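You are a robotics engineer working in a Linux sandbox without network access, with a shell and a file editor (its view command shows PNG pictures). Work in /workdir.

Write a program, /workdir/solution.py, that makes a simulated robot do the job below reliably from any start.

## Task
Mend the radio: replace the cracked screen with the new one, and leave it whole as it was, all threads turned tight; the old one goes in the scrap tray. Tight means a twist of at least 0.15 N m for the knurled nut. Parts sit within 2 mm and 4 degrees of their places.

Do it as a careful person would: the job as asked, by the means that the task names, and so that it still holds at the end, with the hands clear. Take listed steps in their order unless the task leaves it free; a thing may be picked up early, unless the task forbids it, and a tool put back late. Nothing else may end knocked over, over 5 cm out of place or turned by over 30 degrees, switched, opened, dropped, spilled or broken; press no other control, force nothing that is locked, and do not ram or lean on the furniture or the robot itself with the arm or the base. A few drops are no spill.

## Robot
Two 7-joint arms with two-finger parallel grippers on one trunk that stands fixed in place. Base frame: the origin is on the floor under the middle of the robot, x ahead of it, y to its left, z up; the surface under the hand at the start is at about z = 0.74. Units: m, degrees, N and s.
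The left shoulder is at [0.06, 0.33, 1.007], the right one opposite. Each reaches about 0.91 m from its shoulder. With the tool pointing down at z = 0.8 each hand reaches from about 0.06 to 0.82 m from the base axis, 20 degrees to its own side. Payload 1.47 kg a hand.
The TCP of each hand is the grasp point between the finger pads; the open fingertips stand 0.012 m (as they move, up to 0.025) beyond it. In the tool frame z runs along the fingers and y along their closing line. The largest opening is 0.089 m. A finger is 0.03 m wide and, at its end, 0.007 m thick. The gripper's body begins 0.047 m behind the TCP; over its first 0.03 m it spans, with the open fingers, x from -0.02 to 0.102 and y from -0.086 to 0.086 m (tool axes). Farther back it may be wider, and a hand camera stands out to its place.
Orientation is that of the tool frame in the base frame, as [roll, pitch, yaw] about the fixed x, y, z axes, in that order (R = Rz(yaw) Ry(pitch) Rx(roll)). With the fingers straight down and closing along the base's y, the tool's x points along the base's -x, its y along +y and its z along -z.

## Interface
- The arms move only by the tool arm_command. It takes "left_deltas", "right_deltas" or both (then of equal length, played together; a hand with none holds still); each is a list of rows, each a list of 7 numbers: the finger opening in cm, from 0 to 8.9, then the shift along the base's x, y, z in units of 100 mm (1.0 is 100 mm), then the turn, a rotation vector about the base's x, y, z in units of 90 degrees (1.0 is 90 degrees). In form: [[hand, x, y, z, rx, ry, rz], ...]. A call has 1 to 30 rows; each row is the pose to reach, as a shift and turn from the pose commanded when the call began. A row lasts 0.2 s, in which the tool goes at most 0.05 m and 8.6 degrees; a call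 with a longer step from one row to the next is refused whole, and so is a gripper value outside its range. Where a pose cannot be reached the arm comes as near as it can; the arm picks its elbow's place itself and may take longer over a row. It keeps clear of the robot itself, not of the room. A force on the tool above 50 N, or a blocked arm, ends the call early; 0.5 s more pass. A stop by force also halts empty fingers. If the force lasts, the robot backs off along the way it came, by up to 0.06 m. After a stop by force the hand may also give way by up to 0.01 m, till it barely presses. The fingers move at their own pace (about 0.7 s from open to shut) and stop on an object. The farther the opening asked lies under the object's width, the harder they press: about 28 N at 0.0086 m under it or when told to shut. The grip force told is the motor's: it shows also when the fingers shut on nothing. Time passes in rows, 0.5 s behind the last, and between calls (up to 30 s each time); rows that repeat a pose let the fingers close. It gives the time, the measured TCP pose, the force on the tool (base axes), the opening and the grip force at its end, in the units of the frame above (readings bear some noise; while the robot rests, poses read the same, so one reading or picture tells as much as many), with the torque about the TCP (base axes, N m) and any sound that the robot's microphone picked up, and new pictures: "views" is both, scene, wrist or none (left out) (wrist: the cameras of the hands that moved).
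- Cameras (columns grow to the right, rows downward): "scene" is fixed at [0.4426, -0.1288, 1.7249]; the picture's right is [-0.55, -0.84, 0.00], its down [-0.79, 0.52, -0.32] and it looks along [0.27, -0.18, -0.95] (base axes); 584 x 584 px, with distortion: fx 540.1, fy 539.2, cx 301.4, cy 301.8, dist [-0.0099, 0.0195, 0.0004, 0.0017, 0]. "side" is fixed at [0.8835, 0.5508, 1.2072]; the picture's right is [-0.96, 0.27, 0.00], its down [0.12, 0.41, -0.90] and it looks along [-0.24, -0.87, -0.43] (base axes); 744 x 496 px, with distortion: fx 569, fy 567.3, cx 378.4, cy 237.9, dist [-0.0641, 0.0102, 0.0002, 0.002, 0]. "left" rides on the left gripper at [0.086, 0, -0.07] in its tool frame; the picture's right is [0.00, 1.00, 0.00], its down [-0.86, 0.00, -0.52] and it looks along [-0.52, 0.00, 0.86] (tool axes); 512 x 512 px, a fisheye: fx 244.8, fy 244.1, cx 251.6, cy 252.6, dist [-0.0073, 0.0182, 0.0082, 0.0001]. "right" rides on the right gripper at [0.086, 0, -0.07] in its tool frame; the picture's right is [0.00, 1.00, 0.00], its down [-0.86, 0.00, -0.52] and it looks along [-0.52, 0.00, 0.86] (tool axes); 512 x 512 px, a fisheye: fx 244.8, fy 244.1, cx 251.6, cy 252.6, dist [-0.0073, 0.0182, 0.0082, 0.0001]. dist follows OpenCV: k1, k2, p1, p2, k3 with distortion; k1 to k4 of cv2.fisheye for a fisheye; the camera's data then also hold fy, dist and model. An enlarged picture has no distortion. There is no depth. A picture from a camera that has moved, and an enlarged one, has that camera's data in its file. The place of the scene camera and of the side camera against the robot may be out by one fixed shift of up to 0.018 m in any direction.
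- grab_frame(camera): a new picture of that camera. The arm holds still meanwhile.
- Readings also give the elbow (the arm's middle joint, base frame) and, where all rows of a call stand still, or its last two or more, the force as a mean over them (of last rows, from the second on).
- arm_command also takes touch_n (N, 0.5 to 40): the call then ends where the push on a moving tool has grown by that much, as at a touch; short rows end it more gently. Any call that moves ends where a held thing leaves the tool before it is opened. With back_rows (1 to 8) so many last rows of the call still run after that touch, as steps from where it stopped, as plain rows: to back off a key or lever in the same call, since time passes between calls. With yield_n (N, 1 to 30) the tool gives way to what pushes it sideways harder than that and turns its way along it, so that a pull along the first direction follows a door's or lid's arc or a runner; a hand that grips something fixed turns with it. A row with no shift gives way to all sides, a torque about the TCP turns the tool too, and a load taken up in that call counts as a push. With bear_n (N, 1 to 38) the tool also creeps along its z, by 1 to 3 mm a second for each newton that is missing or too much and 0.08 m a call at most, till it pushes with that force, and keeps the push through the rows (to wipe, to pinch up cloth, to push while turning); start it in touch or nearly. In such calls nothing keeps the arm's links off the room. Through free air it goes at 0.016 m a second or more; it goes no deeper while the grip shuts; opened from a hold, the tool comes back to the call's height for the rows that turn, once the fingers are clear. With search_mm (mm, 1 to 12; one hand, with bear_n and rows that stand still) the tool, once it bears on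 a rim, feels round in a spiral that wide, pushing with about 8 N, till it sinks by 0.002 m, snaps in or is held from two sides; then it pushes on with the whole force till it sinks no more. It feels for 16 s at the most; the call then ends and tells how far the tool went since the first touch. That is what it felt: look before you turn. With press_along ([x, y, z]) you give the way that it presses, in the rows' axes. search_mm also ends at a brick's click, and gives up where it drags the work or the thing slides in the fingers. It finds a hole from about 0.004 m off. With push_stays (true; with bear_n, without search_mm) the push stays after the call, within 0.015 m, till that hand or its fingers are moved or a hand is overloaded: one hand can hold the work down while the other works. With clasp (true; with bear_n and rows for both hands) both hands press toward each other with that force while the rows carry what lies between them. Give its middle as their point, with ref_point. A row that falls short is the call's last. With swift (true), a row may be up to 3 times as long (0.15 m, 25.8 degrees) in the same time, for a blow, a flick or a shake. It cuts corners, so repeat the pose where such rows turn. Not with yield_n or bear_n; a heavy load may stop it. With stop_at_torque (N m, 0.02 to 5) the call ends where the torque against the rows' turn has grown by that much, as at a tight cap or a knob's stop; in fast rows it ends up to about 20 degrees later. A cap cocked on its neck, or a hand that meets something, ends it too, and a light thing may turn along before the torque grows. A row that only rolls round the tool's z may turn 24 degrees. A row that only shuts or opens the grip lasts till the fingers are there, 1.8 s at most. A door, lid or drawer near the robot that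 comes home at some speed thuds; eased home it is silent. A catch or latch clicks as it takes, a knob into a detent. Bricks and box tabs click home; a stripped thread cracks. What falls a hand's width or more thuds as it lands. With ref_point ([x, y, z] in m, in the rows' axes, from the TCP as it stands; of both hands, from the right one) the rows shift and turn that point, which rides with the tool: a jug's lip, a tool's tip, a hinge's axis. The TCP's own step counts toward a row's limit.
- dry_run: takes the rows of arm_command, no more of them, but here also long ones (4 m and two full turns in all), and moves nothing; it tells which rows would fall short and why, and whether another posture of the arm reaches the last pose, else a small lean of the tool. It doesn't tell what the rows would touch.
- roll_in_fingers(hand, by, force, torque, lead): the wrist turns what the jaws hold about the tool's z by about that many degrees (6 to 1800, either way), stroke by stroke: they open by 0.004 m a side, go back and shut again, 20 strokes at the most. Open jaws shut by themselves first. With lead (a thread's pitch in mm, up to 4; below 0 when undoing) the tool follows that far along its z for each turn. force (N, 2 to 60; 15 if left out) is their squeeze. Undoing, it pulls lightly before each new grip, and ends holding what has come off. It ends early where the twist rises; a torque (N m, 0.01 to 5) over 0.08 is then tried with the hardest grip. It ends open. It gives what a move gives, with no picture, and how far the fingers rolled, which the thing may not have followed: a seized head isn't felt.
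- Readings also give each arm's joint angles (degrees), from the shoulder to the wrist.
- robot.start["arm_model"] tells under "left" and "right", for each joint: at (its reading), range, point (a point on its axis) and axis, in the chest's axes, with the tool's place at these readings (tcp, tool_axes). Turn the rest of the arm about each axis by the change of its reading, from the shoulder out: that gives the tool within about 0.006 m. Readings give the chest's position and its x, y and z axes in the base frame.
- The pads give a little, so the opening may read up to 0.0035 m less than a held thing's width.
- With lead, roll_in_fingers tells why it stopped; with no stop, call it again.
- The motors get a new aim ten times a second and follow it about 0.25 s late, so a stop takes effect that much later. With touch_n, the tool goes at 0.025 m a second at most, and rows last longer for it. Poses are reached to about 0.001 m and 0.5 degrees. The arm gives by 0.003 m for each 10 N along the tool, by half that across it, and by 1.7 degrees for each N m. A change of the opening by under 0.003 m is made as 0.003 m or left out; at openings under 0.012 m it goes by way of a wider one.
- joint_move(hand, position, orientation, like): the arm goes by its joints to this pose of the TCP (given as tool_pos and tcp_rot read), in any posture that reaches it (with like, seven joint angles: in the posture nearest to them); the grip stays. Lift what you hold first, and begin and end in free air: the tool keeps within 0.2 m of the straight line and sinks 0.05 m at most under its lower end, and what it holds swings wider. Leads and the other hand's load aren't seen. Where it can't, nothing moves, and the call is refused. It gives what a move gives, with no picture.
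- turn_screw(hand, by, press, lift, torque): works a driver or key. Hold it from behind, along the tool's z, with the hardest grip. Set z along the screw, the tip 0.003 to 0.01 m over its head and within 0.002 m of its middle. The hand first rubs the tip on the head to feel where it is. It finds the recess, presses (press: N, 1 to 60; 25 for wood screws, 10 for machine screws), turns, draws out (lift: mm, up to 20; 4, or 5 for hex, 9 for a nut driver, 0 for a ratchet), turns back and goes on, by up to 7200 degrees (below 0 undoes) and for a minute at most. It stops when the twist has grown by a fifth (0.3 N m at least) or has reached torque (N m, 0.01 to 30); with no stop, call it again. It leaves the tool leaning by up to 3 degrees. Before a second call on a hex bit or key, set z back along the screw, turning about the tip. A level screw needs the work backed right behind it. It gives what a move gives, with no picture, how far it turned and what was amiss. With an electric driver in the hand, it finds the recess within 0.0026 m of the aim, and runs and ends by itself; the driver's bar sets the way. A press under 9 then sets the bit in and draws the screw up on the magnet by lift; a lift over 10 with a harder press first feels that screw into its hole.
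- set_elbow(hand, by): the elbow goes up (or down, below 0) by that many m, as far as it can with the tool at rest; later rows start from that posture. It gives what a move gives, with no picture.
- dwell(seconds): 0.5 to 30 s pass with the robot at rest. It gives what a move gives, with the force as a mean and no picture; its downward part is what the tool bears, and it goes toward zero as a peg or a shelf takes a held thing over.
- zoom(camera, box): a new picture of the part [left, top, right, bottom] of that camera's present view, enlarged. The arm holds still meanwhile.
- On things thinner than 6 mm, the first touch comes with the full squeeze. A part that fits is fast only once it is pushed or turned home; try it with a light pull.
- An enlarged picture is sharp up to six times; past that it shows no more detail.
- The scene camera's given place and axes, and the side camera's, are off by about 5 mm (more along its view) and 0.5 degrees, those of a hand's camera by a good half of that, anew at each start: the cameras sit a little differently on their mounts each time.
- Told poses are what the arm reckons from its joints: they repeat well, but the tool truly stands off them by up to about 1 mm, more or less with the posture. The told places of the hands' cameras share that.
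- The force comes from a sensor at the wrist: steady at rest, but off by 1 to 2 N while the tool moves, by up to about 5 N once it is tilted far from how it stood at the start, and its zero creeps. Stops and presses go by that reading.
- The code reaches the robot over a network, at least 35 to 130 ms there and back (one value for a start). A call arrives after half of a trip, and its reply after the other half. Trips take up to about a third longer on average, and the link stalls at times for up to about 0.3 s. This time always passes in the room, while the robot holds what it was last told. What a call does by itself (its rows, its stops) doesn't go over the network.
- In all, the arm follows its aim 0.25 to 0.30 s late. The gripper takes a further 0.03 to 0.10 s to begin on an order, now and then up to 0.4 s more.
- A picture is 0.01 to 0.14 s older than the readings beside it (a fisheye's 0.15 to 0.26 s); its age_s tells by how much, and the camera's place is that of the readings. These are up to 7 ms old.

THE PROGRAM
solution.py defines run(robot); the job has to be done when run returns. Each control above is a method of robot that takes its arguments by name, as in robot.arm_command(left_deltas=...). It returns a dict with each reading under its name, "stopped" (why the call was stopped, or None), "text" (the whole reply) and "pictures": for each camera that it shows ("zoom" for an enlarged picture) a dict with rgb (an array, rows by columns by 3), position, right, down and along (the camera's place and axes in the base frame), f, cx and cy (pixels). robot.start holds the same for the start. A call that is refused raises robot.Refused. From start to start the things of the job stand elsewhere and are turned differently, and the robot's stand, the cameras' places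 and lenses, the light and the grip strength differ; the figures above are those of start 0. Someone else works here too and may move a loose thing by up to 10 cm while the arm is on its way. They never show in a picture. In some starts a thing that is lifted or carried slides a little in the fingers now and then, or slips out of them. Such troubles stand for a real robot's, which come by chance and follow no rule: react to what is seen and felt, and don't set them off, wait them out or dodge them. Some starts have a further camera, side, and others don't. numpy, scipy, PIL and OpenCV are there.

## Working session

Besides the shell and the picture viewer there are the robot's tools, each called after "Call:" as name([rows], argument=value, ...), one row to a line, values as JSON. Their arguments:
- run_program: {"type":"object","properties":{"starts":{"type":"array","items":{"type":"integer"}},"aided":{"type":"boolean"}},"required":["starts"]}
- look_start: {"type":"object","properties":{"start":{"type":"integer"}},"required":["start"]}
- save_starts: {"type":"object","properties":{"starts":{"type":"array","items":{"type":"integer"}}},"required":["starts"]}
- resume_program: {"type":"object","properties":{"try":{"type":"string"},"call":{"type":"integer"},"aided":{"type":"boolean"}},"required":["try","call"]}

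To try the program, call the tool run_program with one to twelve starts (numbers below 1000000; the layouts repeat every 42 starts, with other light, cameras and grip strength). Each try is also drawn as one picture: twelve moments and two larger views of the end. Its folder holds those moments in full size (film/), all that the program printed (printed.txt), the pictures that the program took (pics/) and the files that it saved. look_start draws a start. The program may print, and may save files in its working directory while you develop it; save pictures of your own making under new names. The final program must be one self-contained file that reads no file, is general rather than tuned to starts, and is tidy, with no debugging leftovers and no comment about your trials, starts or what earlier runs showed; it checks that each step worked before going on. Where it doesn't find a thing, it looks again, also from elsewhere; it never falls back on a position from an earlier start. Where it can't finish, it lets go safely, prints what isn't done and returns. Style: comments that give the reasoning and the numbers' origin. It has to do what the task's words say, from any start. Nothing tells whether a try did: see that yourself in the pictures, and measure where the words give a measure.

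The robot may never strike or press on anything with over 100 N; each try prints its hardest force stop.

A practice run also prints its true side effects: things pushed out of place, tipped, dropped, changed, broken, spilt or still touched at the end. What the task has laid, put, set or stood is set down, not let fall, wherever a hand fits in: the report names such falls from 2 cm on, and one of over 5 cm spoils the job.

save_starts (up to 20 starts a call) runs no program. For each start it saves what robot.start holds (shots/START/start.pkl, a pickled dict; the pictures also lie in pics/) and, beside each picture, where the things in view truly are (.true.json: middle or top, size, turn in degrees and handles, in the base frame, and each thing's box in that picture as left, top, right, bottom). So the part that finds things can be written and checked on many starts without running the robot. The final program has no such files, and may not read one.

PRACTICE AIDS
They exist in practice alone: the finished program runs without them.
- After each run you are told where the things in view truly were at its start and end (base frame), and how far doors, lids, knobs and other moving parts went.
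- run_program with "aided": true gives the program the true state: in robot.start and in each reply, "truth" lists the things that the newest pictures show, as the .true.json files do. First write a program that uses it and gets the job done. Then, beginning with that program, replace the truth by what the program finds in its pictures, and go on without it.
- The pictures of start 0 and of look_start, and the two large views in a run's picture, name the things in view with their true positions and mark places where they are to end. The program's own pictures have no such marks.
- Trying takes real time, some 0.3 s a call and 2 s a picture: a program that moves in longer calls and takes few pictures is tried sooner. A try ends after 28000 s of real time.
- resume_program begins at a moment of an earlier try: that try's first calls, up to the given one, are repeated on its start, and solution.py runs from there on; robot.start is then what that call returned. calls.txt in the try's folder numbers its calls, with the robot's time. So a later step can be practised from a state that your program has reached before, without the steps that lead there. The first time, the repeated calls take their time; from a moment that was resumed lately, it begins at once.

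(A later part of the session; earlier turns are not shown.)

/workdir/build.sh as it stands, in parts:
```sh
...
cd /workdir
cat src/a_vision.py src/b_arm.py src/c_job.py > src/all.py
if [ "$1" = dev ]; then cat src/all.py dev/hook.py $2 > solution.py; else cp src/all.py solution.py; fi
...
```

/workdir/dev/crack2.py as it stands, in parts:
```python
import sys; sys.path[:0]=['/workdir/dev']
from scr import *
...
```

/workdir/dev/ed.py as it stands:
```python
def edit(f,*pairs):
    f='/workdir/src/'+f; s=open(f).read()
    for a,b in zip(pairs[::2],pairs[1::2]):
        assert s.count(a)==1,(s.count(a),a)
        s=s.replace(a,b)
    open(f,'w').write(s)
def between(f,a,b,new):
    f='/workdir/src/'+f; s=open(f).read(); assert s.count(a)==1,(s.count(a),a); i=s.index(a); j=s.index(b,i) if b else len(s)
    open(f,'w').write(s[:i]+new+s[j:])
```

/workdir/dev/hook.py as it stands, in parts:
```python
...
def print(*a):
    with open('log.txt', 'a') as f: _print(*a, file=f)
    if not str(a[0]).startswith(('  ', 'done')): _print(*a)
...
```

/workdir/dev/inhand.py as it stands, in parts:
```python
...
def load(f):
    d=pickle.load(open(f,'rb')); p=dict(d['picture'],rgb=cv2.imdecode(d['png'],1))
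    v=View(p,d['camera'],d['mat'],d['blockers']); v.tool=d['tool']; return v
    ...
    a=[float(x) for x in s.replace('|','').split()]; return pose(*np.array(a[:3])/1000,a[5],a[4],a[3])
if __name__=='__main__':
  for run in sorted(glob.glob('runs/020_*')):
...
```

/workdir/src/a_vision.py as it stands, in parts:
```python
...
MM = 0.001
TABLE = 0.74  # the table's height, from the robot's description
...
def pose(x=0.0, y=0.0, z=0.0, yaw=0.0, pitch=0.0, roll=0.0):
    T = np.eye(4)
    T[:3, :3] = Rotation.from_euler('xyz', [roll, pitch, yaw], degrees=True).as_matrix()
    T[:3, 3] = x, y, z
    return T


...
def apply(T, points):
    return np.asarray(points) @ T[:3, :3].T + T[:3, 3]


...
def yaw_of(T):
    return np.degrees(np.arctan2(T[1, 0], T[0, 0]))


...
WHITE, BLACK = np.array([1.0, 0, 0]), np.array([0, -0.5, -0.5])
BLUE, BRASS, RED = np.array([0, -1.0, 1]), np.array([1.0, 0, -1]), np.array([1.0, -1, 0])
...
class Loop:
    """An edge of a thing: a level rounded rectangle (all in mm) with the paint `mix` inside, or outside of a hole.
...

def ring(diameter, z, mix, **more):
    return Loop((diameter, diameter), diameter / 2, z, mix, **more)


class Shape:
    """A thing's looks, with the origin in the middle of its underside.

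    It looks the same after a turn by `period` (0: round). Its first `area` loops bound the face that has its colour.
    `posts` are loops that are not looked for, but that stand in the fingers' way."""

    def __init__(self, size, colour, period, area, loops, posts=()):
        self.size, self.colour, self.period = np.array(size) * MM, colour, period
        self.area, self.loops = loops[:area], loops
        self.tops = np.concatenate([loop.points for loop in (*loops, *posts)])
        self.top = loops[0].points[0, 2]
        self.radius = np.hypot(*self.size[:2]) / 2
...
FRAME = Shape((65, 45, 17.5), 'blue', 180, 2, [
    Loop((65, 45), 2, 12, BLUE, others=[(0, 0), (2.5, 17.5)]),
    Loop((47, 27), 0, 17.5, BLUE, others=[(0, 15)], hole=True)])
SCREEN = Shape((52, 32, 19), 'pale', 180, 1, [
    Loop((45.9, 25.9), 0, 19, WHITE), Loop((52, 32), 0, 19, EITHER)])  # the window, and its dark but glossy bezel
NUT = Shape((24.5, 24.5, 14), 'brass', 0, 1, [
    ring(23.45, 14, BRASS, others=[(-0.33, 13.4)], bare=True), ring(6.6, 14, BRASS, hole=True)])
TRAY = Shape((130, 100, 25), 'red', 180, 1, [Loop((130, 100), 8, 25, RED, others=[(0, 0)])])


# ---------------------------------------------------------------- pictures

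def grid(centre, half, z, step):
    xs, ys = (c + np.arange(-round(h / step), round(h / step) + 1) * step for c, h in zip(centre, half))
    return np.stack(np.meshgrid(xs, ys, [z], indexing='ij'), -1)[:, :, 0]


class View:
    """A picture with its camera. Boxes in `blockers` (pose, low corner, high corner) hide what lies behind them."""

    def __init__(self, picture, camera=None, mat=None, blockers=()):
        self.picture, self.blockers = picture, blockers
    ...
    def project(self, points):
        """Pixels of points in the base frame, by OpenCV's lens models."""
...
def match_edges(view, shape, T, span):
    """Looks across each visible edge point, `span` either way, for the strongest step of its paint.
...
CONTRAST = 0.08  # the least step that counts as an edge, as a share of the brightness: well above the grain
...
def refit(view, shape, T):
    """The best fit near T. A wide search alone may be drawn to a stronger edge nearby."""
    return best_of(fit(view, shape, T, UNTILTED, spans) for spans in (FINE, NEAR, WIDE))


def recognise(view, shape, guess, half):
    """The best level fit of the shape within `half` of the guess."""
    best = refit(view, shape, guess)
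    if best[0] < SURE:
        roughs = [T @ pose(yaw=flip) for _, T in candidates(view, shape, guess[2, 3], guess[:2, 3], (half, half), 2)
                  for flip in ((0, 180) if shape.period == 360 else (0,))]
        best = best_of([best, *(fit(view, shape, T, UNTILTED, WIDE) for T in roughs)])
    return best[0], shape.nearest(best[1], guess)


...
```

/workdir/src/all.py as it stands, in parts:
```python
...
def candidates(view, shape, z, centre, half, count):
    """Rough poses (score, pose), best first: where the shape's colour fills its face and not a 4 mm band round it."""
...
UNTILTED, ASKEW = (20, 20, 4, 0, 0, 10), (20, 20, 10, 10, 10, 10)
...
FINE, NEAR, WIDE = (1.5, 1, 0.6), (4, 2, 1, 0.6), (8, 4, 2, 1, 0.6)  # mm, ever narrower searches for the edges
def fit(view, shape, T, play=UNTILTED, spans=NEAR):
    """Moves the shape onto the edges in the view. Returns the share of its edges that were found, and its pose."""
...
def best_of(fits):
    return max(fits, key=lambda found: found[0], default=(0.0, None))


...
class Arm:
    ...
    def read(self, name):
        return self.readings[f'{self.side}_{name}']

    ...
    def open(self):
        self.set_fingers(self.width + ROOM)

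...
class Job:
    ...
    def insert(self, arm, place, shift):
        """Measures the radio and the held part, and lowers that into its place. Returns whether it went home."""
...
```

```bash
cd /workdir && cat > dev/lies.py <<'E'
import sys,time; sys.path[:0]=['/workdir/dev']
from inhand import *
import a_vision as A
def wheel(width, diameter, mix):
    loop, r = Loop((width, diameter), 0, diameter / 2, mix), diameter / 2 * MM
    x, y, _ = loop.points.T
    loop.levels = np.array([np.c_[x, y * c, r + side * np.sqrt(r * r - (y * c) ** 2)] for c in (0.999, 0.95, 0.85) for side in (-1, 1)])
    return loop
L={'nut':[NUT,Shape((24.5,24.5,14),'brass',0,1,[ring(23.45,9,BRASS,others=[(-0.33,8.4)],bare=True),ring(6.6,14,BRASS,hole=True)]),
          Shape((14,24.3,24.3),'brass',180,1,[wheel(9,24.1,BRASS)])],
   'screen':[SCREEN,Shape((32,52,19),'pale',180,1,[Loop((32,52),0,19,WHITE)]),Shape((19,52,32),'pale',180,1,[Loop((19,52),0,32,WHITE)])],
   'frame':[FRAME,Shape((45,65,17.5),'blue',180,2,[Loop((45,65),2,17.5,BLUE,others=[(0,5.5),(2.5,0)]),Loop((27,47),0,0,BLUE,others=[(0,2.5),(-3,17.5)],hole=True)]),
          Shape((17.5,65,45),'blue',180,1,[Loop((17.5,65),0,45,BLUE,others=[(0,0)])])]}
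def draw(v,sh,T,txt,size=380):
    im=(255*np.clip(v.picture['rgb']/255*1.5,0,1)**.8).astype(np.uint8)[...,::-1].copy()
    pts,ac,fo,c,off=A.match_edges(v,sh,T,MM)
    for p,cc,o in zip(v.project(apply(T,pts)),c,off): cv2.circle(im,tuple(np.round(p*8).astype(int)),14,(0,255,0) if cc>CONTRAST and abs(o)<.6*MM else (0,0,255),-1,cv2.LINE_AA,3)
    cv2.putText(im,txt,(5,25),0,.7,(0,255,255),2); return cv2.resize(im,(size,size),interpolation=cv2.INTER_AREA)
def mont(ims,c,f='m'):
    ims=list(ims)+[ims[0]*0]*(-len(ims)%c); cv2.imwrite(f'/workdir/v/{f}.png',np.vstack([np.hstack(ims[j:j+c]) for j in range(0,len(ims),c)]))
if __name__=='__main__':
  t=sorted(glob.glob('runs/027_start86/t0*.png')); ims=[]
  for i,f in enumerate(t):
    v=load(f.replace('/t0','/v0').replace('.png','.pkl')); name=list(L)[i//12]; t0=time.time()
    r=[(*recognise(v,sh,pose(.43,.04,TABLE,10),.03),sh) for sh in L[name]]
    print(name,f[-8:-4],'  '.join('q%.2f (%.1f %.1f %.1f %4.0f)'%(q,*T[:3,3]*1e3,yaw_of(T)) for q,T,_ in r),'%.2fs'%(time.time()-t0))
    q,T,sh=max(r,key=lambda x:x[0])
    if i%3: ims.append(draw(v,sh,T,'%s %.2f'%(f[-8:-4],q),300))
  mont(ims,6)
E
python dev/lies.py
```

```text
nut 0218 q0.56 (430.9 45.7 740.7   10)  q0.49 (430.1 43.9 740.0   10)  q0.48 (429.6 42.2 739.7   64) 0.14s
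nut 0220 q0.61 (431.5 46.1 743.5   10)  q0.48 (430.0 43.1 739.0   10)  q0.39 (429.4 41.0 740.1   45) 0.13s
nut 0222 q0.22 (430.6 47.4 740.0   10)  q0.24 (428.3 49.1 739.9   10)  q0.68 (431.0 43.8 743.1   46) 0.13s
nut 0238 q0.77 (430.9 41.1 739.8   10)  q1.00 (430.4 40.6 742.3   10)  q0.50 (431.6 44.4 739.9   67) 0.11s
nut 0240 q0.77 (430.4 40.9 738.9   10)  q1.00 (430.3 40.7 743.2   10)  q0.32 (428.8 40.4 738.6   13) 0.11s
nut 0242 q0.75 (429.5 40.1 736.8   10)  q1.00 (429.9 39.7 742.5   10)  q0.52 (432.1 38.7 738.9  -15) 0.12s
nut 0254 q0.49 (431.2 44.1 740.6   10)  q0.47 (429.7 42.8 740.2   10)  q0.89 (428.8 41.8 741.7   44) 0.11s
nut 0256 q0.50 (430.5 43.6 739.8   10)  q0.39 (429.2 42.7 741.6   10)  q0.89 (428.9 42.3 743.9   44) 0.10s
nut 0258 q0.32 (424.9 41.0 739.8   10)  q0.28 (425.2 41.7 740.1   10)  q0.68 (428.1 41.2 741.6   45) 0.15s
nut 0270 q1.00 (431.4 40.7 740.1   10)  q0.75 (430.5 39.8 741.4   10)  q0.39 (436.0 39.0 740.0   -1) 0.12s
nut 0272 q1.00 (431.5 40.7 740.7   10)  q0.73 (431.1 40.3 744.1   10)  q0.41 (432.0 45.4 739.7   83) 0.12s
nut 0274 q1.00 (430.9 40.6 740.0   10)  q0.73 (430.0 41.5 742.7   10)  q0.41 (430.9 39.6 740.7   10) 0.12s
screen 0324 q0.21 (422.8 39.1 740.0  -45)  q0.16 (430.7 40.4 739.8   19)  q0.93 (430.5 40.9 738.8   45) 0.24s
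screen 0326 q0.21 (429.9 32.7 740.0  -45)  q0.16 (427.6 37.6 738.7   30)  q0.97 (430.3 40.9 737.9   45) 0.24s
screen 0328 q0.21 (420.2 47.4 740.0  -45)  q0.12 (426.4 46.1 740.4   29)  q0.87 (429.7 42.4 735.5   45) 0.25s
screen 0344 q0.39 (435.6 46.8 759.9  -46)  q1.00 (430.7 40.3 738.5   44)  q0.63 (436.0 45.5 729.2   44) 0.27s
screen 0346 q0.51 (434.6 44.6 754.5  -45)  q1.00 (430.8 40.3 739.2   45)  q0.63 (435.5 44.9 727.1   45) 0.27s
screen 0348 q0.36 (439.4 32.6 768.5  -45)  q0.80 (431.7 39.6 741.7   44)  q0.63 (426.5 35.8 727.5   45) 0.20s
screen 0360 q0.21 (429.8 32.4 740.0  -45)  q0.15 (428.8 37.7 739.2   61)  q0.99 (431.3 40.0 737.5   45) 0.25s
screen 0362 q0.22 (423.5 39.0 740.0  -45)  q0.11 (427.3 36.1 739.2   25)  q0.96 (431.2 39.9 737.7   45) 0.27s
screen 0364 q0.22 (428.7 38.8 740.0  -45)  q0.13 (427.3 44.3 740.4   29)  q0.87 (430.8 40.9 736.7   45) 0.29s
screen 0376 q1.00 (429.6 40.1 736.9  -45)  q0.29 (427.3 39.2 740.0   45)  q0.45 (431.9 48.5 740.0   45) 0.27s
screen 0378 q1.00 (429.9 40.3 738.5  -45)  q0.68 (424.8 35.6 719.4   45)  q0.39 (431.7 53.3 761.1   45) 0.25s
screen 0380 q1.00 (429.7 41.2 739.2  -45)  q0.66 (421.9 46.3 720.2   45)  q0.39 (448.2 24.3 763.0   45) 0.25s
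frame 0433 q0.40 (451.5 61.3 746.1  -45)  q0.97 (452.5 62.4 740.9   45)  q0.49 (450.1 89.1 740.0  -45) 0.36s
frame 0435 q0.78 (452.2 62.0 746.1  -45)  q1.00 (452.1 62.0 740.6   45)  q0.47 (450.8 86.7 740.0  -45) 0.34s
frame 0437 q0.49 (451.9 62.2 745.4  -45)  q0.98 (451.9 62.2 740.2   45)  q0.44 (468.7 53.0 740.0   45) 0.32s
frame 0452 q0.40 (452.5 61.9 746.3  -45)  q0.97 (453.5 62.9 741.1   45)  q0.51 (450.9 89.8 740.0  -45) 0.34s
frame 0454 q0.84 (453.1 62.6 746.2  -45)  q1.00 (453.1 62.6 740.7   45)  q0.47 (451.5 87.0 740.0  -45) 0.39s
frame 0456 q0.48 (452.9 62.9 745.4  -45)  q0.99 (452.9 62.8 740.2   45)  q0.44 (469.3 53.8 739.8   45) 0.35s
frame 0467 q0.14 (450.7 60.1 739.9  -45)  q0.14 (448.3 57.3 740.2   45)  q0.86 (431.7 39.2 730.7   45) 0.26s
frame 0469 q0.13 (449.4 60.3 740.2  -45)  q0.14 (406.4 18.5 740.2   45)  q0.85 (430.3 42.0 734.2   45) 0.24s
frame 0471 q0.19 (423.1 33.7 740.3  -45)  q0.19 (425.1 65.5 740.1   45)  q0.92 (431.4 42.6 738.4   45) 0.25s
frame 0483 q1.00 (430.9 41.7 741.2  -45)  q0.60 (430.9 41.8 735.8   45)  q0.31 (409.3 48.8 740.1  -45) 0.35s
frame 0485 q1.00 (430.3 41.5 741.0  -45)  q0.60 (430.3 41.5 735.5   45)  q0.40 (439.0 51.5 737.4   45) 0.35s
frame 0487 q0.97 (429.7 41.6 739.3  -45)  q0.60 (430.2 41.3 736.1   45)  q0.43 (438.5 20.5 740.0   45) 0.30s
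```

View /workdir/v/m.png

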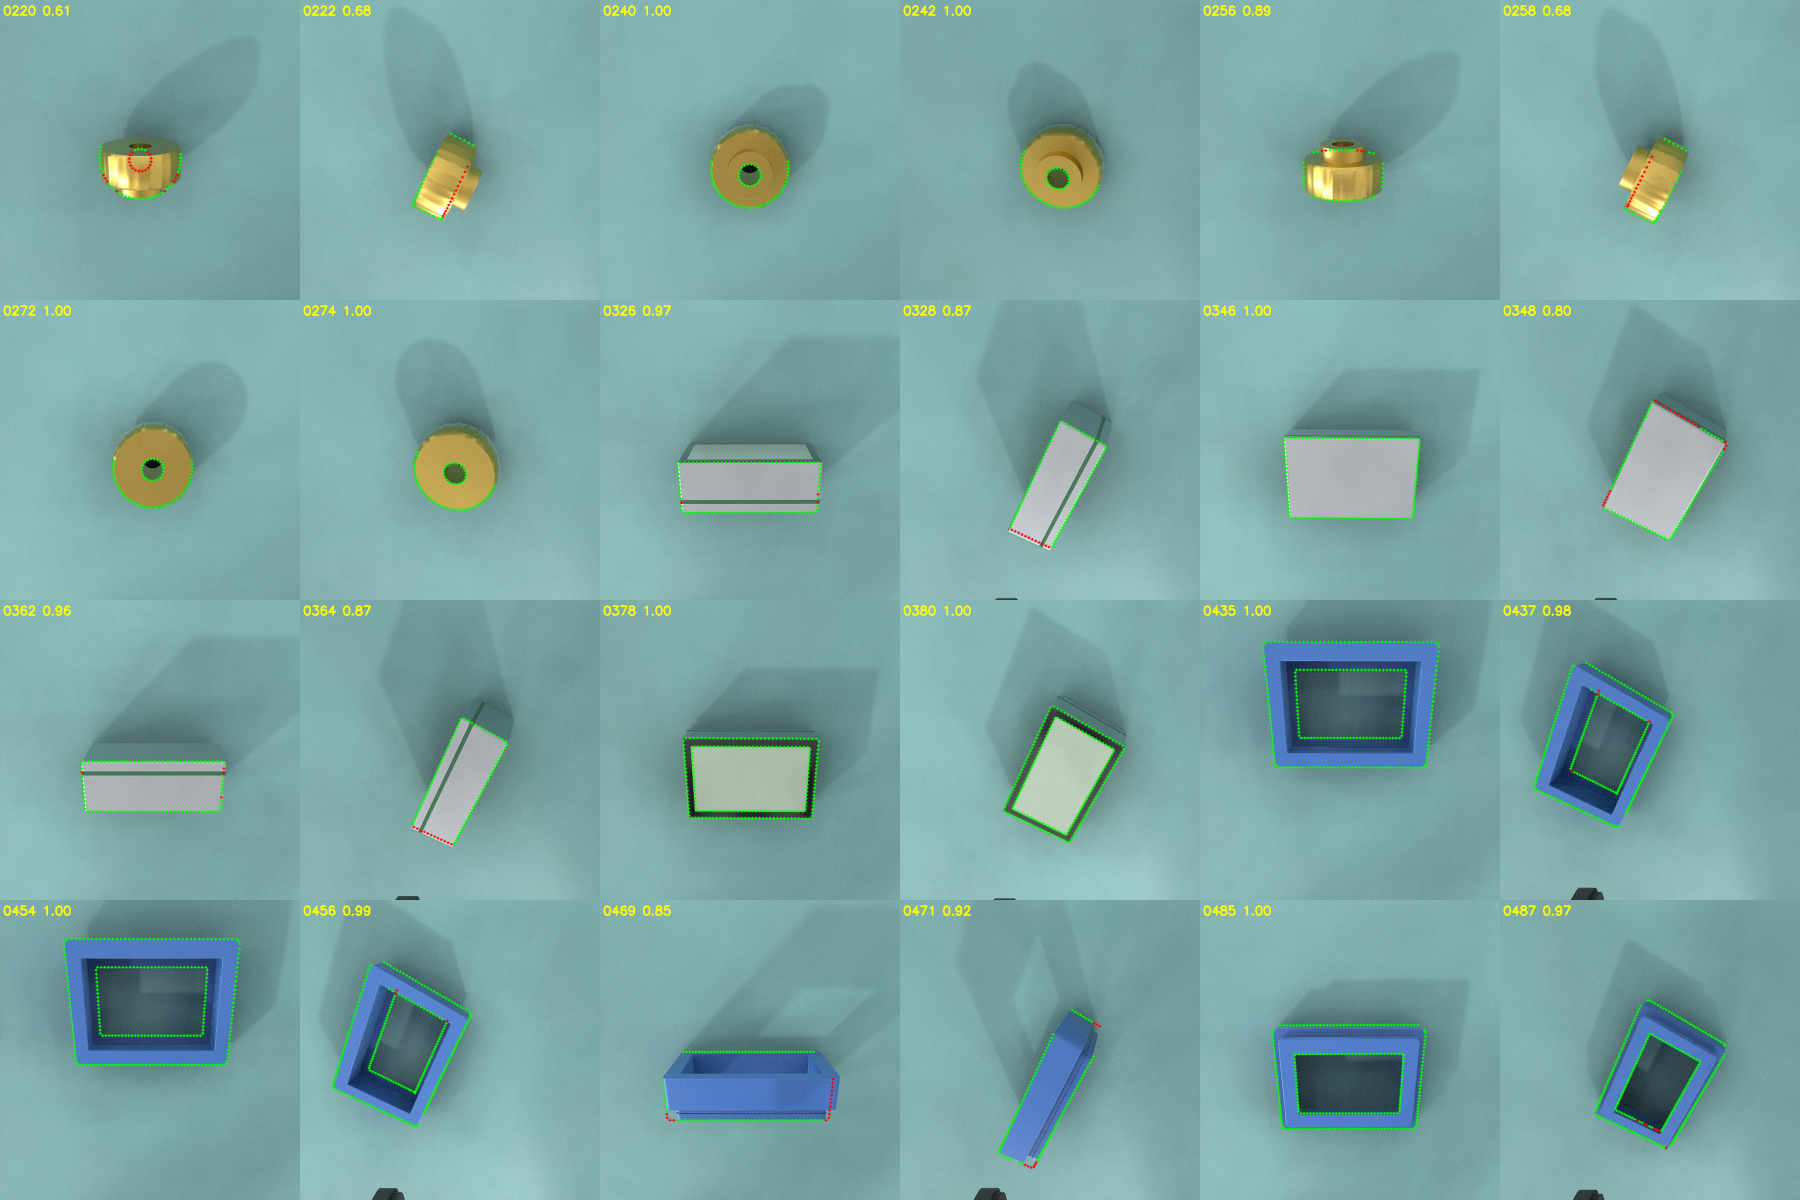

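```bash
cd /workdir && cat > dev/lies2.py <<'E'
import sys,time; sys.path[:0]=['/workdir/dev']
from lies import *
def rim(head,D,B):
    loop, r = Loop((head, D), 0, D/2, BRASS, at=(head/2-7, 0)), D/2 * MM
    x, y, _ = loop.points.T
    boss = (loop.normals[:, 0] > 0) & (abs(y) < B/2 * MM)
    x[boss]=7*MM; R=np.where(boss,B/2*MM,r)
    loop.levels = np.array([np.c_[x, y * c, r + side * np.sqrt(R*R - (y * c) ** 2)] for c in (0.999, 0.95, 0.85) for side in (-1, 1)])
    return Shape((14,24.3,24.3),'brass',360,1,[loop])
V={n:load(f'runs/027_start86/v0{n}.pkl') for n in (218,220,222,254,256,258,238,240,242,270,272,274)}
ims=[]
for head,D,B in ((9,24.1,12.5),(9.5,24.1,13),(10,24.1,13),(10,24.5,13),(10.5,24.5,13)):
    sh=rim(head,D,B); out=[]
    for n in (218,220,222,254,256,258,240,272,242,274):
        q,T=recognise(V[n],sh,pose(.43,.04,TABLE,10),.03); out.append('%.2f %.0f %4.0f'%(q,T[2,3]*1e3,yaw_of(T)))
        if (head,D)==(10,24.5): ims.append(draw(V[n],sh,T,'%d %.2f'%(n,q)))
    print(head,D,B,' | '.join(out))
mont(ims,5)
for z,D in ((9,23.45),(10,23.45),(10,23.8),(10,24),(10,24.2)):
    sh=Shape((24.5,24.5,14),'brass',0,1,[ring(D,z,BRASS,bare=True),ring(6.6,14,BRASS,hole=True)])
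    print(z,D,' | '.join('%.2f %.1f'%(q,T[2,3]*1e3) for n in (238,240,242,270,272,274) for q,T in [recognise(V[n],sh,pose(.43,.04,TABLE,10),.03)]))
    v=[load(f'runs/022_start0/v0{n}.pkl') for n in (151,153,157,183,186)]
    print('      ',' | '.join('%.2f %.1f'%(q,T[2,3]*1e3) for x in v for q,T in [recognise(x,sh,pose(.535,-.513,TABLE,10),.03)]))
E
python dev/lies2.py
```

```text
9 24.1 12.5 0.55 740   46 | 0.57 738   46 | 0.84 742 -134 | 0.84 741   45 | 0.77 738   48 | 0.86 741   45 | 0.48 739   87 | 0.52 741   84 | 0.50 739  -15 | 0.55 740   -8
9.5 24.1 13 0.55 740   45 | 0.57 738   46 | 0.95 742 -135 | 1.00 741   45 | 0.77 743 -134 | 0.95 741   45 | 0.52 740   24 | 0.55 740   83 | 0.59 739  -18 | 0.55 740   -6
10 24.1 13 0.77 740 -131 | 0.55 738   45 | 0.95 741 -135 | 1.00 741   44 | 0.89 738   45 | 0.95 741   45 | 0.50 739   81 | 0.45 741   75 | 0.59 738  168 | 0.48 741  -13
10 24.5 13 1.00 741 -135 | 0.57 738   43 | 0.95 741 -134 | 0.95 740   43 | 0.89 737   45 | 0.95 740   45 | 0.48 739   24 | 0.48 739   74 | 0.52 738  -13 | 0.57 740  -82
10.5 24.5 13 0.83 741 -135 | 0.57 738   43 | 0.85 741 -134 | 0.85 740   45 | 0.83 736   47 | 0.87 739   45 | 0.48 738   79 | 0.46 740   79 | 0.61 738  -20 | 0.57 739  -83
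9 23.45 0.98 742.7 | 1.00 744.8 | 1.00 743.2 | 0.67 740.5 | 0.71 745.1 | 0.69 744.5
       1.00 744.1 | 1.00 745.0 | 1.00 743.3 | 0.38 740.1 | 0.24 740.3
10 23.45 0.98 741.6 | 0.98 741.9 | 1.00 741.8 | 0.70 740.6 | 0.74 745.4 | 0.71 743.9
       1.00 741.8 | 1.00 742.6 | 1.00 741.1 | 0.31 740.2 | 0.24 740.3
10 23.8 1.00 740.0 | 0.98 740.5 | 1.00 739.8 | 0.77 741.3 | 0.79 744.8 | 0.73 742.6
       1.00 740.2 | 1.00 740.8 | 1.00 739.0 | 0.29 740.0 | 0.21 740.1
10 24 1.00 739.3 | 1.00 739.9 | 1.00 738.7 | 0.78 741.5 | 0.84 744.4 | 0.73 741.9
       1.00 739.2 | 1.00 739.8 | 1.00 737.9 | 0.29 740.3 | 0.21 740.2
10 24.2 1.00 738.9 | 1.00 739.3 | 1.00 737.6 | 0.80 741.2 | 0.85 744.0 | 0.76 741.2
       1.00 738.2 | 1.00 739.0 | 1.00 736.8 | 0.28 740.2 | 0.25 740.2
```

View /workdir/v/m.png

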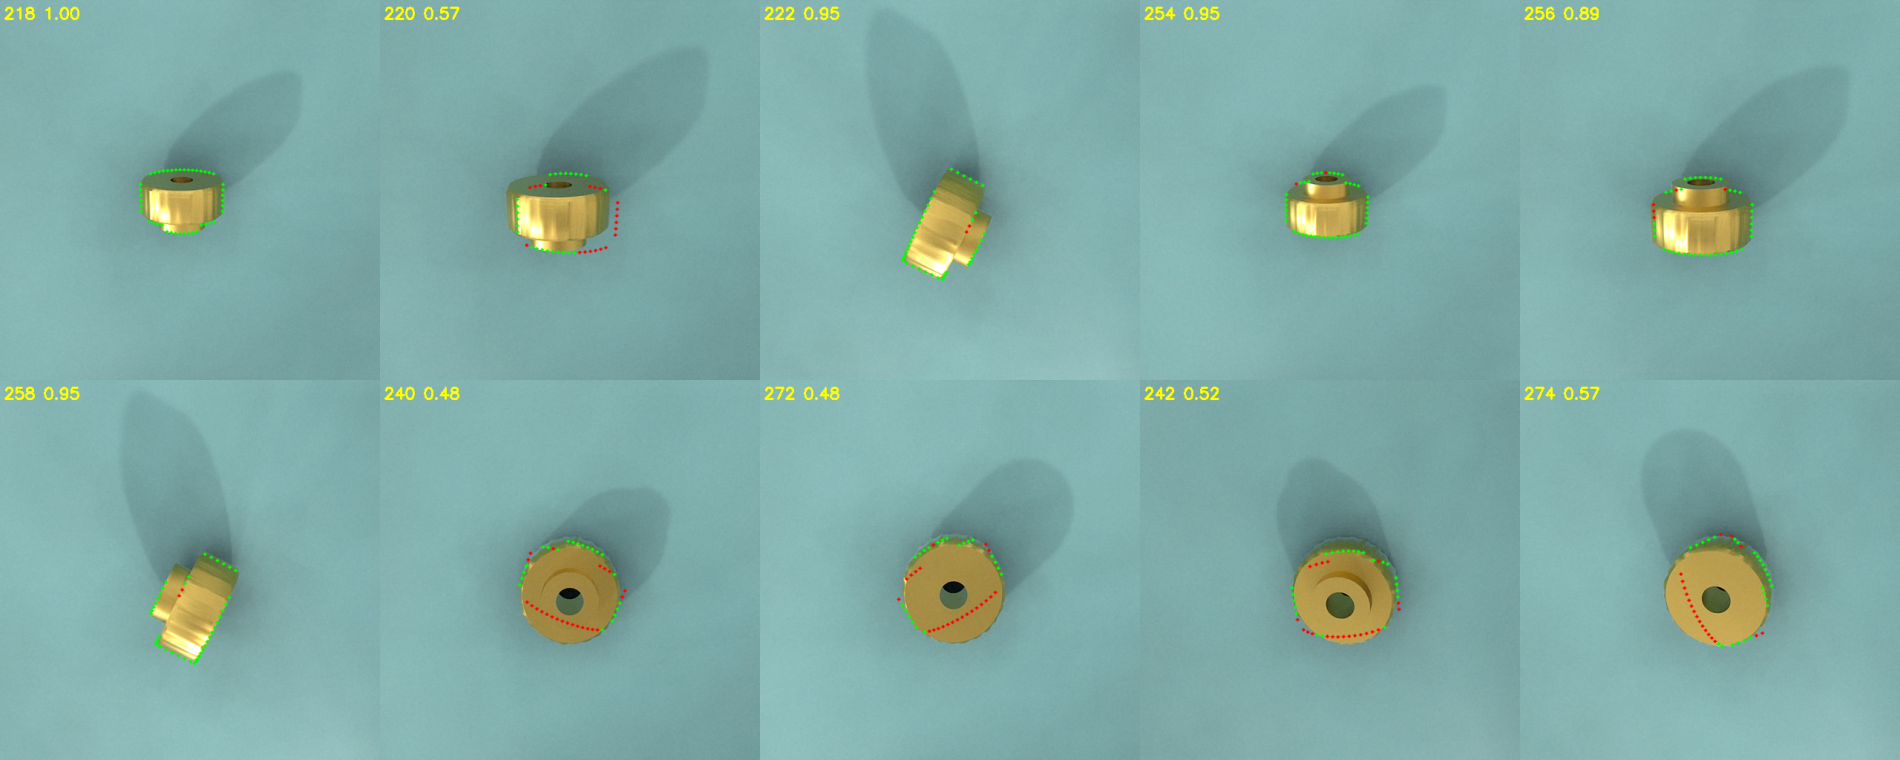

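```bash
cd /workdir && cat > dev/lies3.py <<'E'
import sys,time; sys.path[:0]=['/workdir/dev']
from lies import *
exec(open('dev/lies2.py').read().split('ims=[]')[0].split('from lies import *')[1])
sh=rim(10,24.5,13)
for n in (218,220,222,254,256,258,240,272,242,274):
    v=V[n]; c=candidates(v,sh,TABLE,(.43,.04),(.03,.03),2); print(n,['%.2f %.1f %.1f %.0f'%(s,*T[:2,3]*1e3,yaw_of(T)) for s,T in c])
    for step in (180,60,45,30):
      for sp in ((WIDE,),(NEAR,),(NEAR,WIDE)):
        t=time.time(); r=[fit(v,sh,c[0][1]@pose(yaw=y),UNTILTED,s) for y in range(0,360,step) for s in sp]; q,T=best_of(r); print('  %d/%d %.2f(%d) %4.0f'%(step,len(sp[0]),q,sum(a>.85 for a,_ in r),yaw_of(T)),end='')
    print(' %.2fs'%(time.time()-t))
E
python dev/lies3.py
```

```text
218 ['0.79 427.0 42.0 -138', '0.17 440.0 36.0 54']
  180/5 1.00(1) -135  180/4 1.00(1) -135  180/4 1.00(2) -135  60/5 1.00(1) -135  60/4 1.00(1) -135  60/4 1.00(2) -135  45/5 1.00(1) -135  45/4 1.00(1) -135  45/4 1.00(2) -135  30/5 1.00(1) -135  30/4 1.00(1) -135  30/4 1.00(2) -135 0.14s
220 ['0.83 427.0 42.0 -138', '0.31 394.0 3.0 -132']
  180/5 0.57(0)   43  180/4 0.89(1) -139  180/4 0.89(1) -139  60/5 0.57(0)   43  60/4 0.89(1) -139  60/4 0.89(1) -139  45/5 0.57(0)   43  45/4 0.89(1) -139  45/4 0.89(1) -139  30/5 0.57(0)   43  30/4 0.89(1) -139  30/4 0.89(1) -139 0.14s
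222 ['0.88 428.0 43.0 -132', '0.26 466.0 81.0 60']
  180/5 0.95(1) -134  180/4 0.95(1) -134  180/4 0.95(2) -134  60/5 0.95(1) -134  60/4 0.95(1) -134  60/4 0.95(2) -134  45/5 0.95(1) -134  45/4 0.95(1) -134  45/4 0.95(2) -134  30/5 0.95(1) -134  30/4 0.95(1) -134  30/4 0.95(2) -134 0.13s
254 ['0.84 428.0 42.0 42', '0.13 438.0 32.0 48']
  180/5 1.00(1)   45  180/4 1.00(1)   45  180/4 1.00(2)   45  60/5 1.00(1)   45  60/4 1.00(1)   45  60/4 1.00(2)   45  45/5 1.00(1)   45  45/4 1.00(1)   45  45/4 1.00(2)   45  30/5 1.00(3)   45  30/4 1.00(1)   45  30/4 1.00(4)   45 0.14s
256 ['0.84 428.0 42.0 42', '0.31 394.0 3.0 -132']
  180/5 0.84(0)   46  180/4 0.84(0)   46  180/4 0.84(0)   46  60/5 0.84(0)   46  60/4 0.84(0)   46  60/4 0.84(0)   46  45/5 0.84(0)   46  45/4 0.84(0)   46  45/4 0.84(0)   46  30/5 0.84(0)   46  30/4 0.84(0)   46  30/4 0.84(0)   46 0.13s
258 ['0.88 429.0 43.0 48', '0.26 466.0 81.0 60']
  180/5 0.95(1)   45  180/4 0.93(1)   45  180/4 0.95(2)   45  60/5 0.95(1)   45  60/4 0.93(1)   45  60/4 0.95(2)   45  45/5 0.95(1)   45  45/4 0.93(1)   45  45/4 0.95(2)   45  30/5 0.95(1)   45  30/4 0.93(1)   45  30/4 0.95(2)   45 0.16s
240 ['0.61 430.0 45.0 90', '0.32 429.0 31.0 -90']
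  180/5 0.48(0)   80  180/4 0.41(0)   88  180/4 0.48(0)   80  60/5 0.48(0)   80  60/4 0.41(0)   88  60/4 0.48(0)   80  45/5 0.48(0)   80  45/4 0.45(0)   44  45/4 0.48(0)   80  30/5 0.48(0)   80  30/4 0.50(0)   64  30/4 0.50(0)   64 0.13s
272 ['0.60 431.0 45.0 90', '0.38 432.0 31.0 -90']
  180/5 0.48(0)   74  180/4 0.43(0)   92  180/4 0.48(0)   74  60/5 0.48(0)   74  60/4 0.43(0)   92  60/4 0.48(0)   74  45/5 0.48(0)   74  45/4 0.48(0)   46  45/4 0.48(0)   74  30/5 0.52(0)   66  30/4 0.55(0)   66  30/4 0.55(0)   66 0.15s
242 ['0.65 436.0 39.0 0', '0.36 422.0 40.0 180']
  180/5 0.52(0)  -18  180/4 0.55(0)   -2  180/4 0.55(0)   -2  60/5 0.61(0)  127  60/4 0.55(0)   -2  60/4 0.61(0)  127  45/5 0.61(0)  -44  45/4 0.59(0)  -40  45/4 0.61(0)  -44  30/5 0.64(0)  -35  30/4 0.57(0)  -33  30/4 0.64(0)  -35 0.13s
274 ['0.66 431.0 45.0 90', '0.39 432.0 31.0 -90']
  180/5 0.52(0)  -77  180/4 0.50(0)  104  180/4 0.52(0)  -77  60/5 0.59(0)  142  60/4 0.70(0)  -41  60/4 0.70(0)  -41  45/5 0.66(0)  137  45/4 0.66(0)  132  45/4 0.66(0)  132  30/5 0.66(0)  128  30/4 0.70(0)  -41  30/4 0.70(0)  -41 0.16s
```

```bash
cd /workdir && cp -r src old/src_026 && python - <<'E'
import sys; sys.path.insert(0,'dev')
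from ed import *
edit('a_vision.py',
'''def ring(diameter, z, mix, **more):
    return Loop((diameter, diameter), diameter / 2, z, mix, **more)
''','''def ring(diameter, z, mix, **more):
    return Loop((diameter, diameter), diameter / 2, z, mix, **more)


def wheel(head, diameter, boss, boss_diameter, mix):
    """The outline of a nut that stands on its rim, with its boss toward x. Its edges are upright circles."""
    loop = Loop((head, diameter), 0, diameter / 2, mix, at=(-boss / 2, 0))
    x, y, z = loop.points.T
    on_boss = (loop.normals[:, 0] > 0) & (abs(y) < boss_diameter / 2 * MM)
    x[on_boss] += boss * MM
    radius = np.where(on_boss, boss_diameter, diameter) / 2 * MM
    loop.levels = np.array([np.c_[x, y * share, z + side * np.sqrt(radius ** 2 - (y * share) ** 2)]
                            for share in (0.999, 0.95, 0.85) for side in (-1, 1)])
    return loop
''',
'''TRAY = Shape((130, 100, 25), 'red', 180, 1, [Loop((130, 100), 8, 25, RED, others=[(0, 0)])])
''','''TRAY = Shape((130, 100, 25), 'red', 180, 1, [Loop((130, 100), 8, 25, RED, others=[(0, 0)])])

# How a part that has fallen may lie: upside down or on its edge. Quarter turns about y set it upright again.
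TUMBLED = {
    FRAME: [Shape((45, 65, 17.5), 'blue', 180, 2, [
                Loop((45, 65), 2, 17.5, BLUE, others=[(0, 5.5), (2.5, 0)]),
                Loop((27, 47), 0, 0, BLUE, others=[(0, 2.5), (-3, 17.5)], hole=True)]),
            Shape((17.5, 65, 45), 'blue', 180, 1, [Loop((17.5, 65), 0, 45, BLUE, others=[(0, 0)])])],
    SCREEN: [Shape((32, 52, 19), 'pale', 180, 1, [Loop((32, 52), 0, 19, WHITE)]),
             Shape((19, 52, 32), 'pale', 180, 1, [Loop((19, 52), 0, 32, WHITE)])],
    NUT: [Shape((24.5, 24.5, 14), 'brass', 0, 1, [
              ring(23.8, 10, BRASS, bare=True), ring(6.6, 14, BRASS, hole=True)]),
          Shape((14, 24.5, 24.5), 'brass', 360, 1, [wheel(10, 24.5, 4, 13, BRASS)])]}
''',
'''best = best_of([best, *(fit(view, shape, T, UNTILTED, WIDE) for T in roughs)])''',
'''best = best_of([best, *(refit(view, shape, T) for T in roughs)])''')
E
cat > dev/lies4.py <<'E'
import sys,time; sys.path[:0]=['/workdir/dev']
from inhand import *
t=sorted(glob.glob('runs/027_start86/t0*.png'))
for i,f in enumerate(t):
    v=load(f.replace('/t0','/v0').replace('.png','.pkl')); up=(NUT,SCREEN,FRAME)[i//12]; t0=time.time()
    r=[(*recognise(v,sh,pose(.43,.04,TABLE,10),.03),sh) for sh in (up,*TUMBLED[up])]
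    print(f[-8:-4],'  '.join('q%.2f (%.1f %.1f %.1f %4.0f)'%(q,*T[:3,3]*1e3,yaw_of(T)) for q,T,_ in r),'%.2fs'%(time.time()-t0))
E
python dev/lies4.py
```

```text
0218 q0.56 (430.9 45.6 740.7   10)  q0.49 (429.6 44.9 740.2   10)  q1.00 (428.8 43.3 740.9 -135) 0.26s
0220 q0.61 (431.5 46.1 743.5   10)  q0.47 (430.3 43.2 738.9   10)  q0.89 (428.4 43.2 740.4 -139) 0.26s
0222 q0.24 (430.4 47.4 739.8   10)  q0.25 (428.8 48.6 739.9   10)  q0.95 (428.5 42.9 740.5 -134) 0.26s
0238 q0.77 (430.9 41.1 739.8   10)  q1.00 (430.0 40.2 740.0   10)  q0.52 (431.2 45.2 739.8   90) 0.20s
0240 q0.77 (430.4 40.9 738.9   10)  q0.98 (429.8 40.2 740.5   10)  q0.48 (433.8 42.3 738.5   24) 0.20s
0242 q0.75 (429.5 40.1 736.8   10)  q1.00 (429.2 40.4 739.8   10)  q0.57 (428.1 40.6 738.3  151) 0.20s
0254 q0.49 (431.2 44.1 740.6   10)  q0.46 (429.8 43.7 740.5   10)  q0.95 (430.2 43.2 740.0   43) 0.14s
0256 q0.50 (430.5 43.6 739.8   10)  q0.45 (429.7 43.1 741.2   10)  q0.89 (429.3 42.3 736.9   45) 0.14s
0258 q0.32 (424.9 40.9 739.8   10)  q0.32 (424.5 42.0 740.0   10)  q0.95 (429.1 43.5 739.5   45) 0.26s
0270 q1.00 (431.4 40.7 740.1   10)  q0.77 (430.7 40.0 741.3   10)  q0.52 (427.9 40.3 739.7 -171) 0.24s
0272 q1.00 (431.5 40.7 740.7   10)  q0.79 (431.5 40.8 744.8   10)  q0.48 (432.4 44.4 739.4   74) 0.23s
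0274 q1.00 (430.9 40.6 740.0   10)  q0.73 (430.5 41.1 742.6   10)  q0.55 (432.3 35.9 740.3  -81) 0.21s
0324 q0.22 (426.5 42.7 740.9  -45)  q0.20 (427.7 38.1 739.9   61)  q0.93 (430.5 40.9 738.8   45) 0.32s
0326 q0.21 (430.1 32.7 740.0  -45)  q0.19 (428.4 38.5 739.1   29)  q0.98 (430.5 40.9 738.5   45) 0.33s
0328 q0.21 (420.2 47.4 740.0  -45)  q0.13 (426.4 45.9 740.6   30)  q0.87 (429.7 42.4 735.5   45) 0.36s
0344 q0.39 (435.6 46.8 759.9  -46)  q1.00 (430.7 40.3 738.5   44)  q0.63 (436.0 45.5 729.2   44) 0.36s
0346 q0.51 (434.6 44.6 754.5  -45)  q1.00 (430.8 40.3 739.2   45)  q0.63 (435.5 44.9 727.1   45) 0.32s
0348 q0.36 (439.4 32.6 768.5  -45)  q0.80 (431.7 39.6 741.7   44)  q0.63 (426.5 35.8 727.5   45) 0.25s
0360 q0.34 (432.5 33.7 730.0  -45)  q0.15 (428.8 37.7 739.2   61)  q0.99 (431.3 40.0 737.5   45) 0.35s
0362 q0.22 (423.5 39.0 740.0  -45)  q0.14 (429.1 36.9 740.1   30)  q0.96 (431.2 39.9 737.7   45) 0.35s
0364 q0.22 (428.7 38.8 740.0  -45)  q0.14 (427.1 44.0 740.6   30)  q0.87 (430.8 40.9 736.7   45) 0.34s
0376 q1.00 (429.6 40.1 736.9  -45)  q0.64 (424.0 37.1 725.2   45)  q0.45 (431.9 48.5 740.0   45) 0.33s
0378 q1.00 (429.9 40.3 738.5  -45)  q0.68 (424.8 35.6 719.4   45)  q0.43 (427.4 44.9 740.0   45) 0.35s
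0380 q1.00 (429.7 41.2 739.1  -45)  q0.66 (421.9 46.3 720.2   45)  q0.59 (435.7 39.8 730.4   45) 0.33s
0433 q0.60 (452.5 62.4 746.3  -45)  q0.97 (452.5 62.4 740.8   45)  q0.49 (450.1 89.1 740.0  -45) 0.42s
0435 q0.79 (452.2 62.1 746.1  -45)  q1.00 (452.1 62.0 740.6   45)  q0.47 (450.8 86.6 740.0  -45) 0.45s
0437 q0.60 (451.9 62.6 743.9  -45)  q0.98 (451.9 62.2 740.2   45)  q0.44 (468.7 53.0 740.0   45) 0.46s
0452 q0.60 (453.5 62.9 746.5  -45)  q0.97 (453.5 62.9 741.1   45)  q0.51 (450.9 89.8 740.0  -45) 0.44s
0454 q0.84 (453.1 62.6 746.2  -45)  q1.00 (453.1 62.6 740.7   45)  q0.47 (451.5 87.0 740.0  -45) 0.43s
0456 q0.57 (452.6 63.3 743.3  -45)  q0.99 (452.9 62.8 740.2   45)  q0.44 (469.3 53.8 739.8   45) 0.47s
0467 q0.15 (410.9 20.0 741.2  -45)  q0.16 (408.0 17.1 737.9   45)  q0.86 (431.7 39.2 730.7   45) 0.38s
0469 q0.14 (404.0 25.0 740.0  -45)  q0.14 (406.4 18.5 740.2   45)  q0.85 (430.3 42.0 734.2   45) 0.32s
0471 q0.19 (423.1 33.7 740.2  -45)  q0.19 (425.1 65.5 740.1   45)  q0.92 (431.4 42.6 738.4   45) 0.33s
0483 q1.00 (430.9 41.7 741.2  -45)  q0.60 (430.9 41.8 735.8   45)  q0.31 (409.3 48.8 740.1  -45) 0.48s
0485 q1.00 (430.3 41.5 741.0  -45)  q0.60 (430.3 41.5 735.5   45)  q0.46 (435.5 55.5 740.0   45) 0.44s
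0487 q0.97 (429.7 41.6 739.3  -45)  q0.60 (430.2 41.3 736.2   45)  q0.43 (438.5 20.5 740.0   45) 0.42s
```

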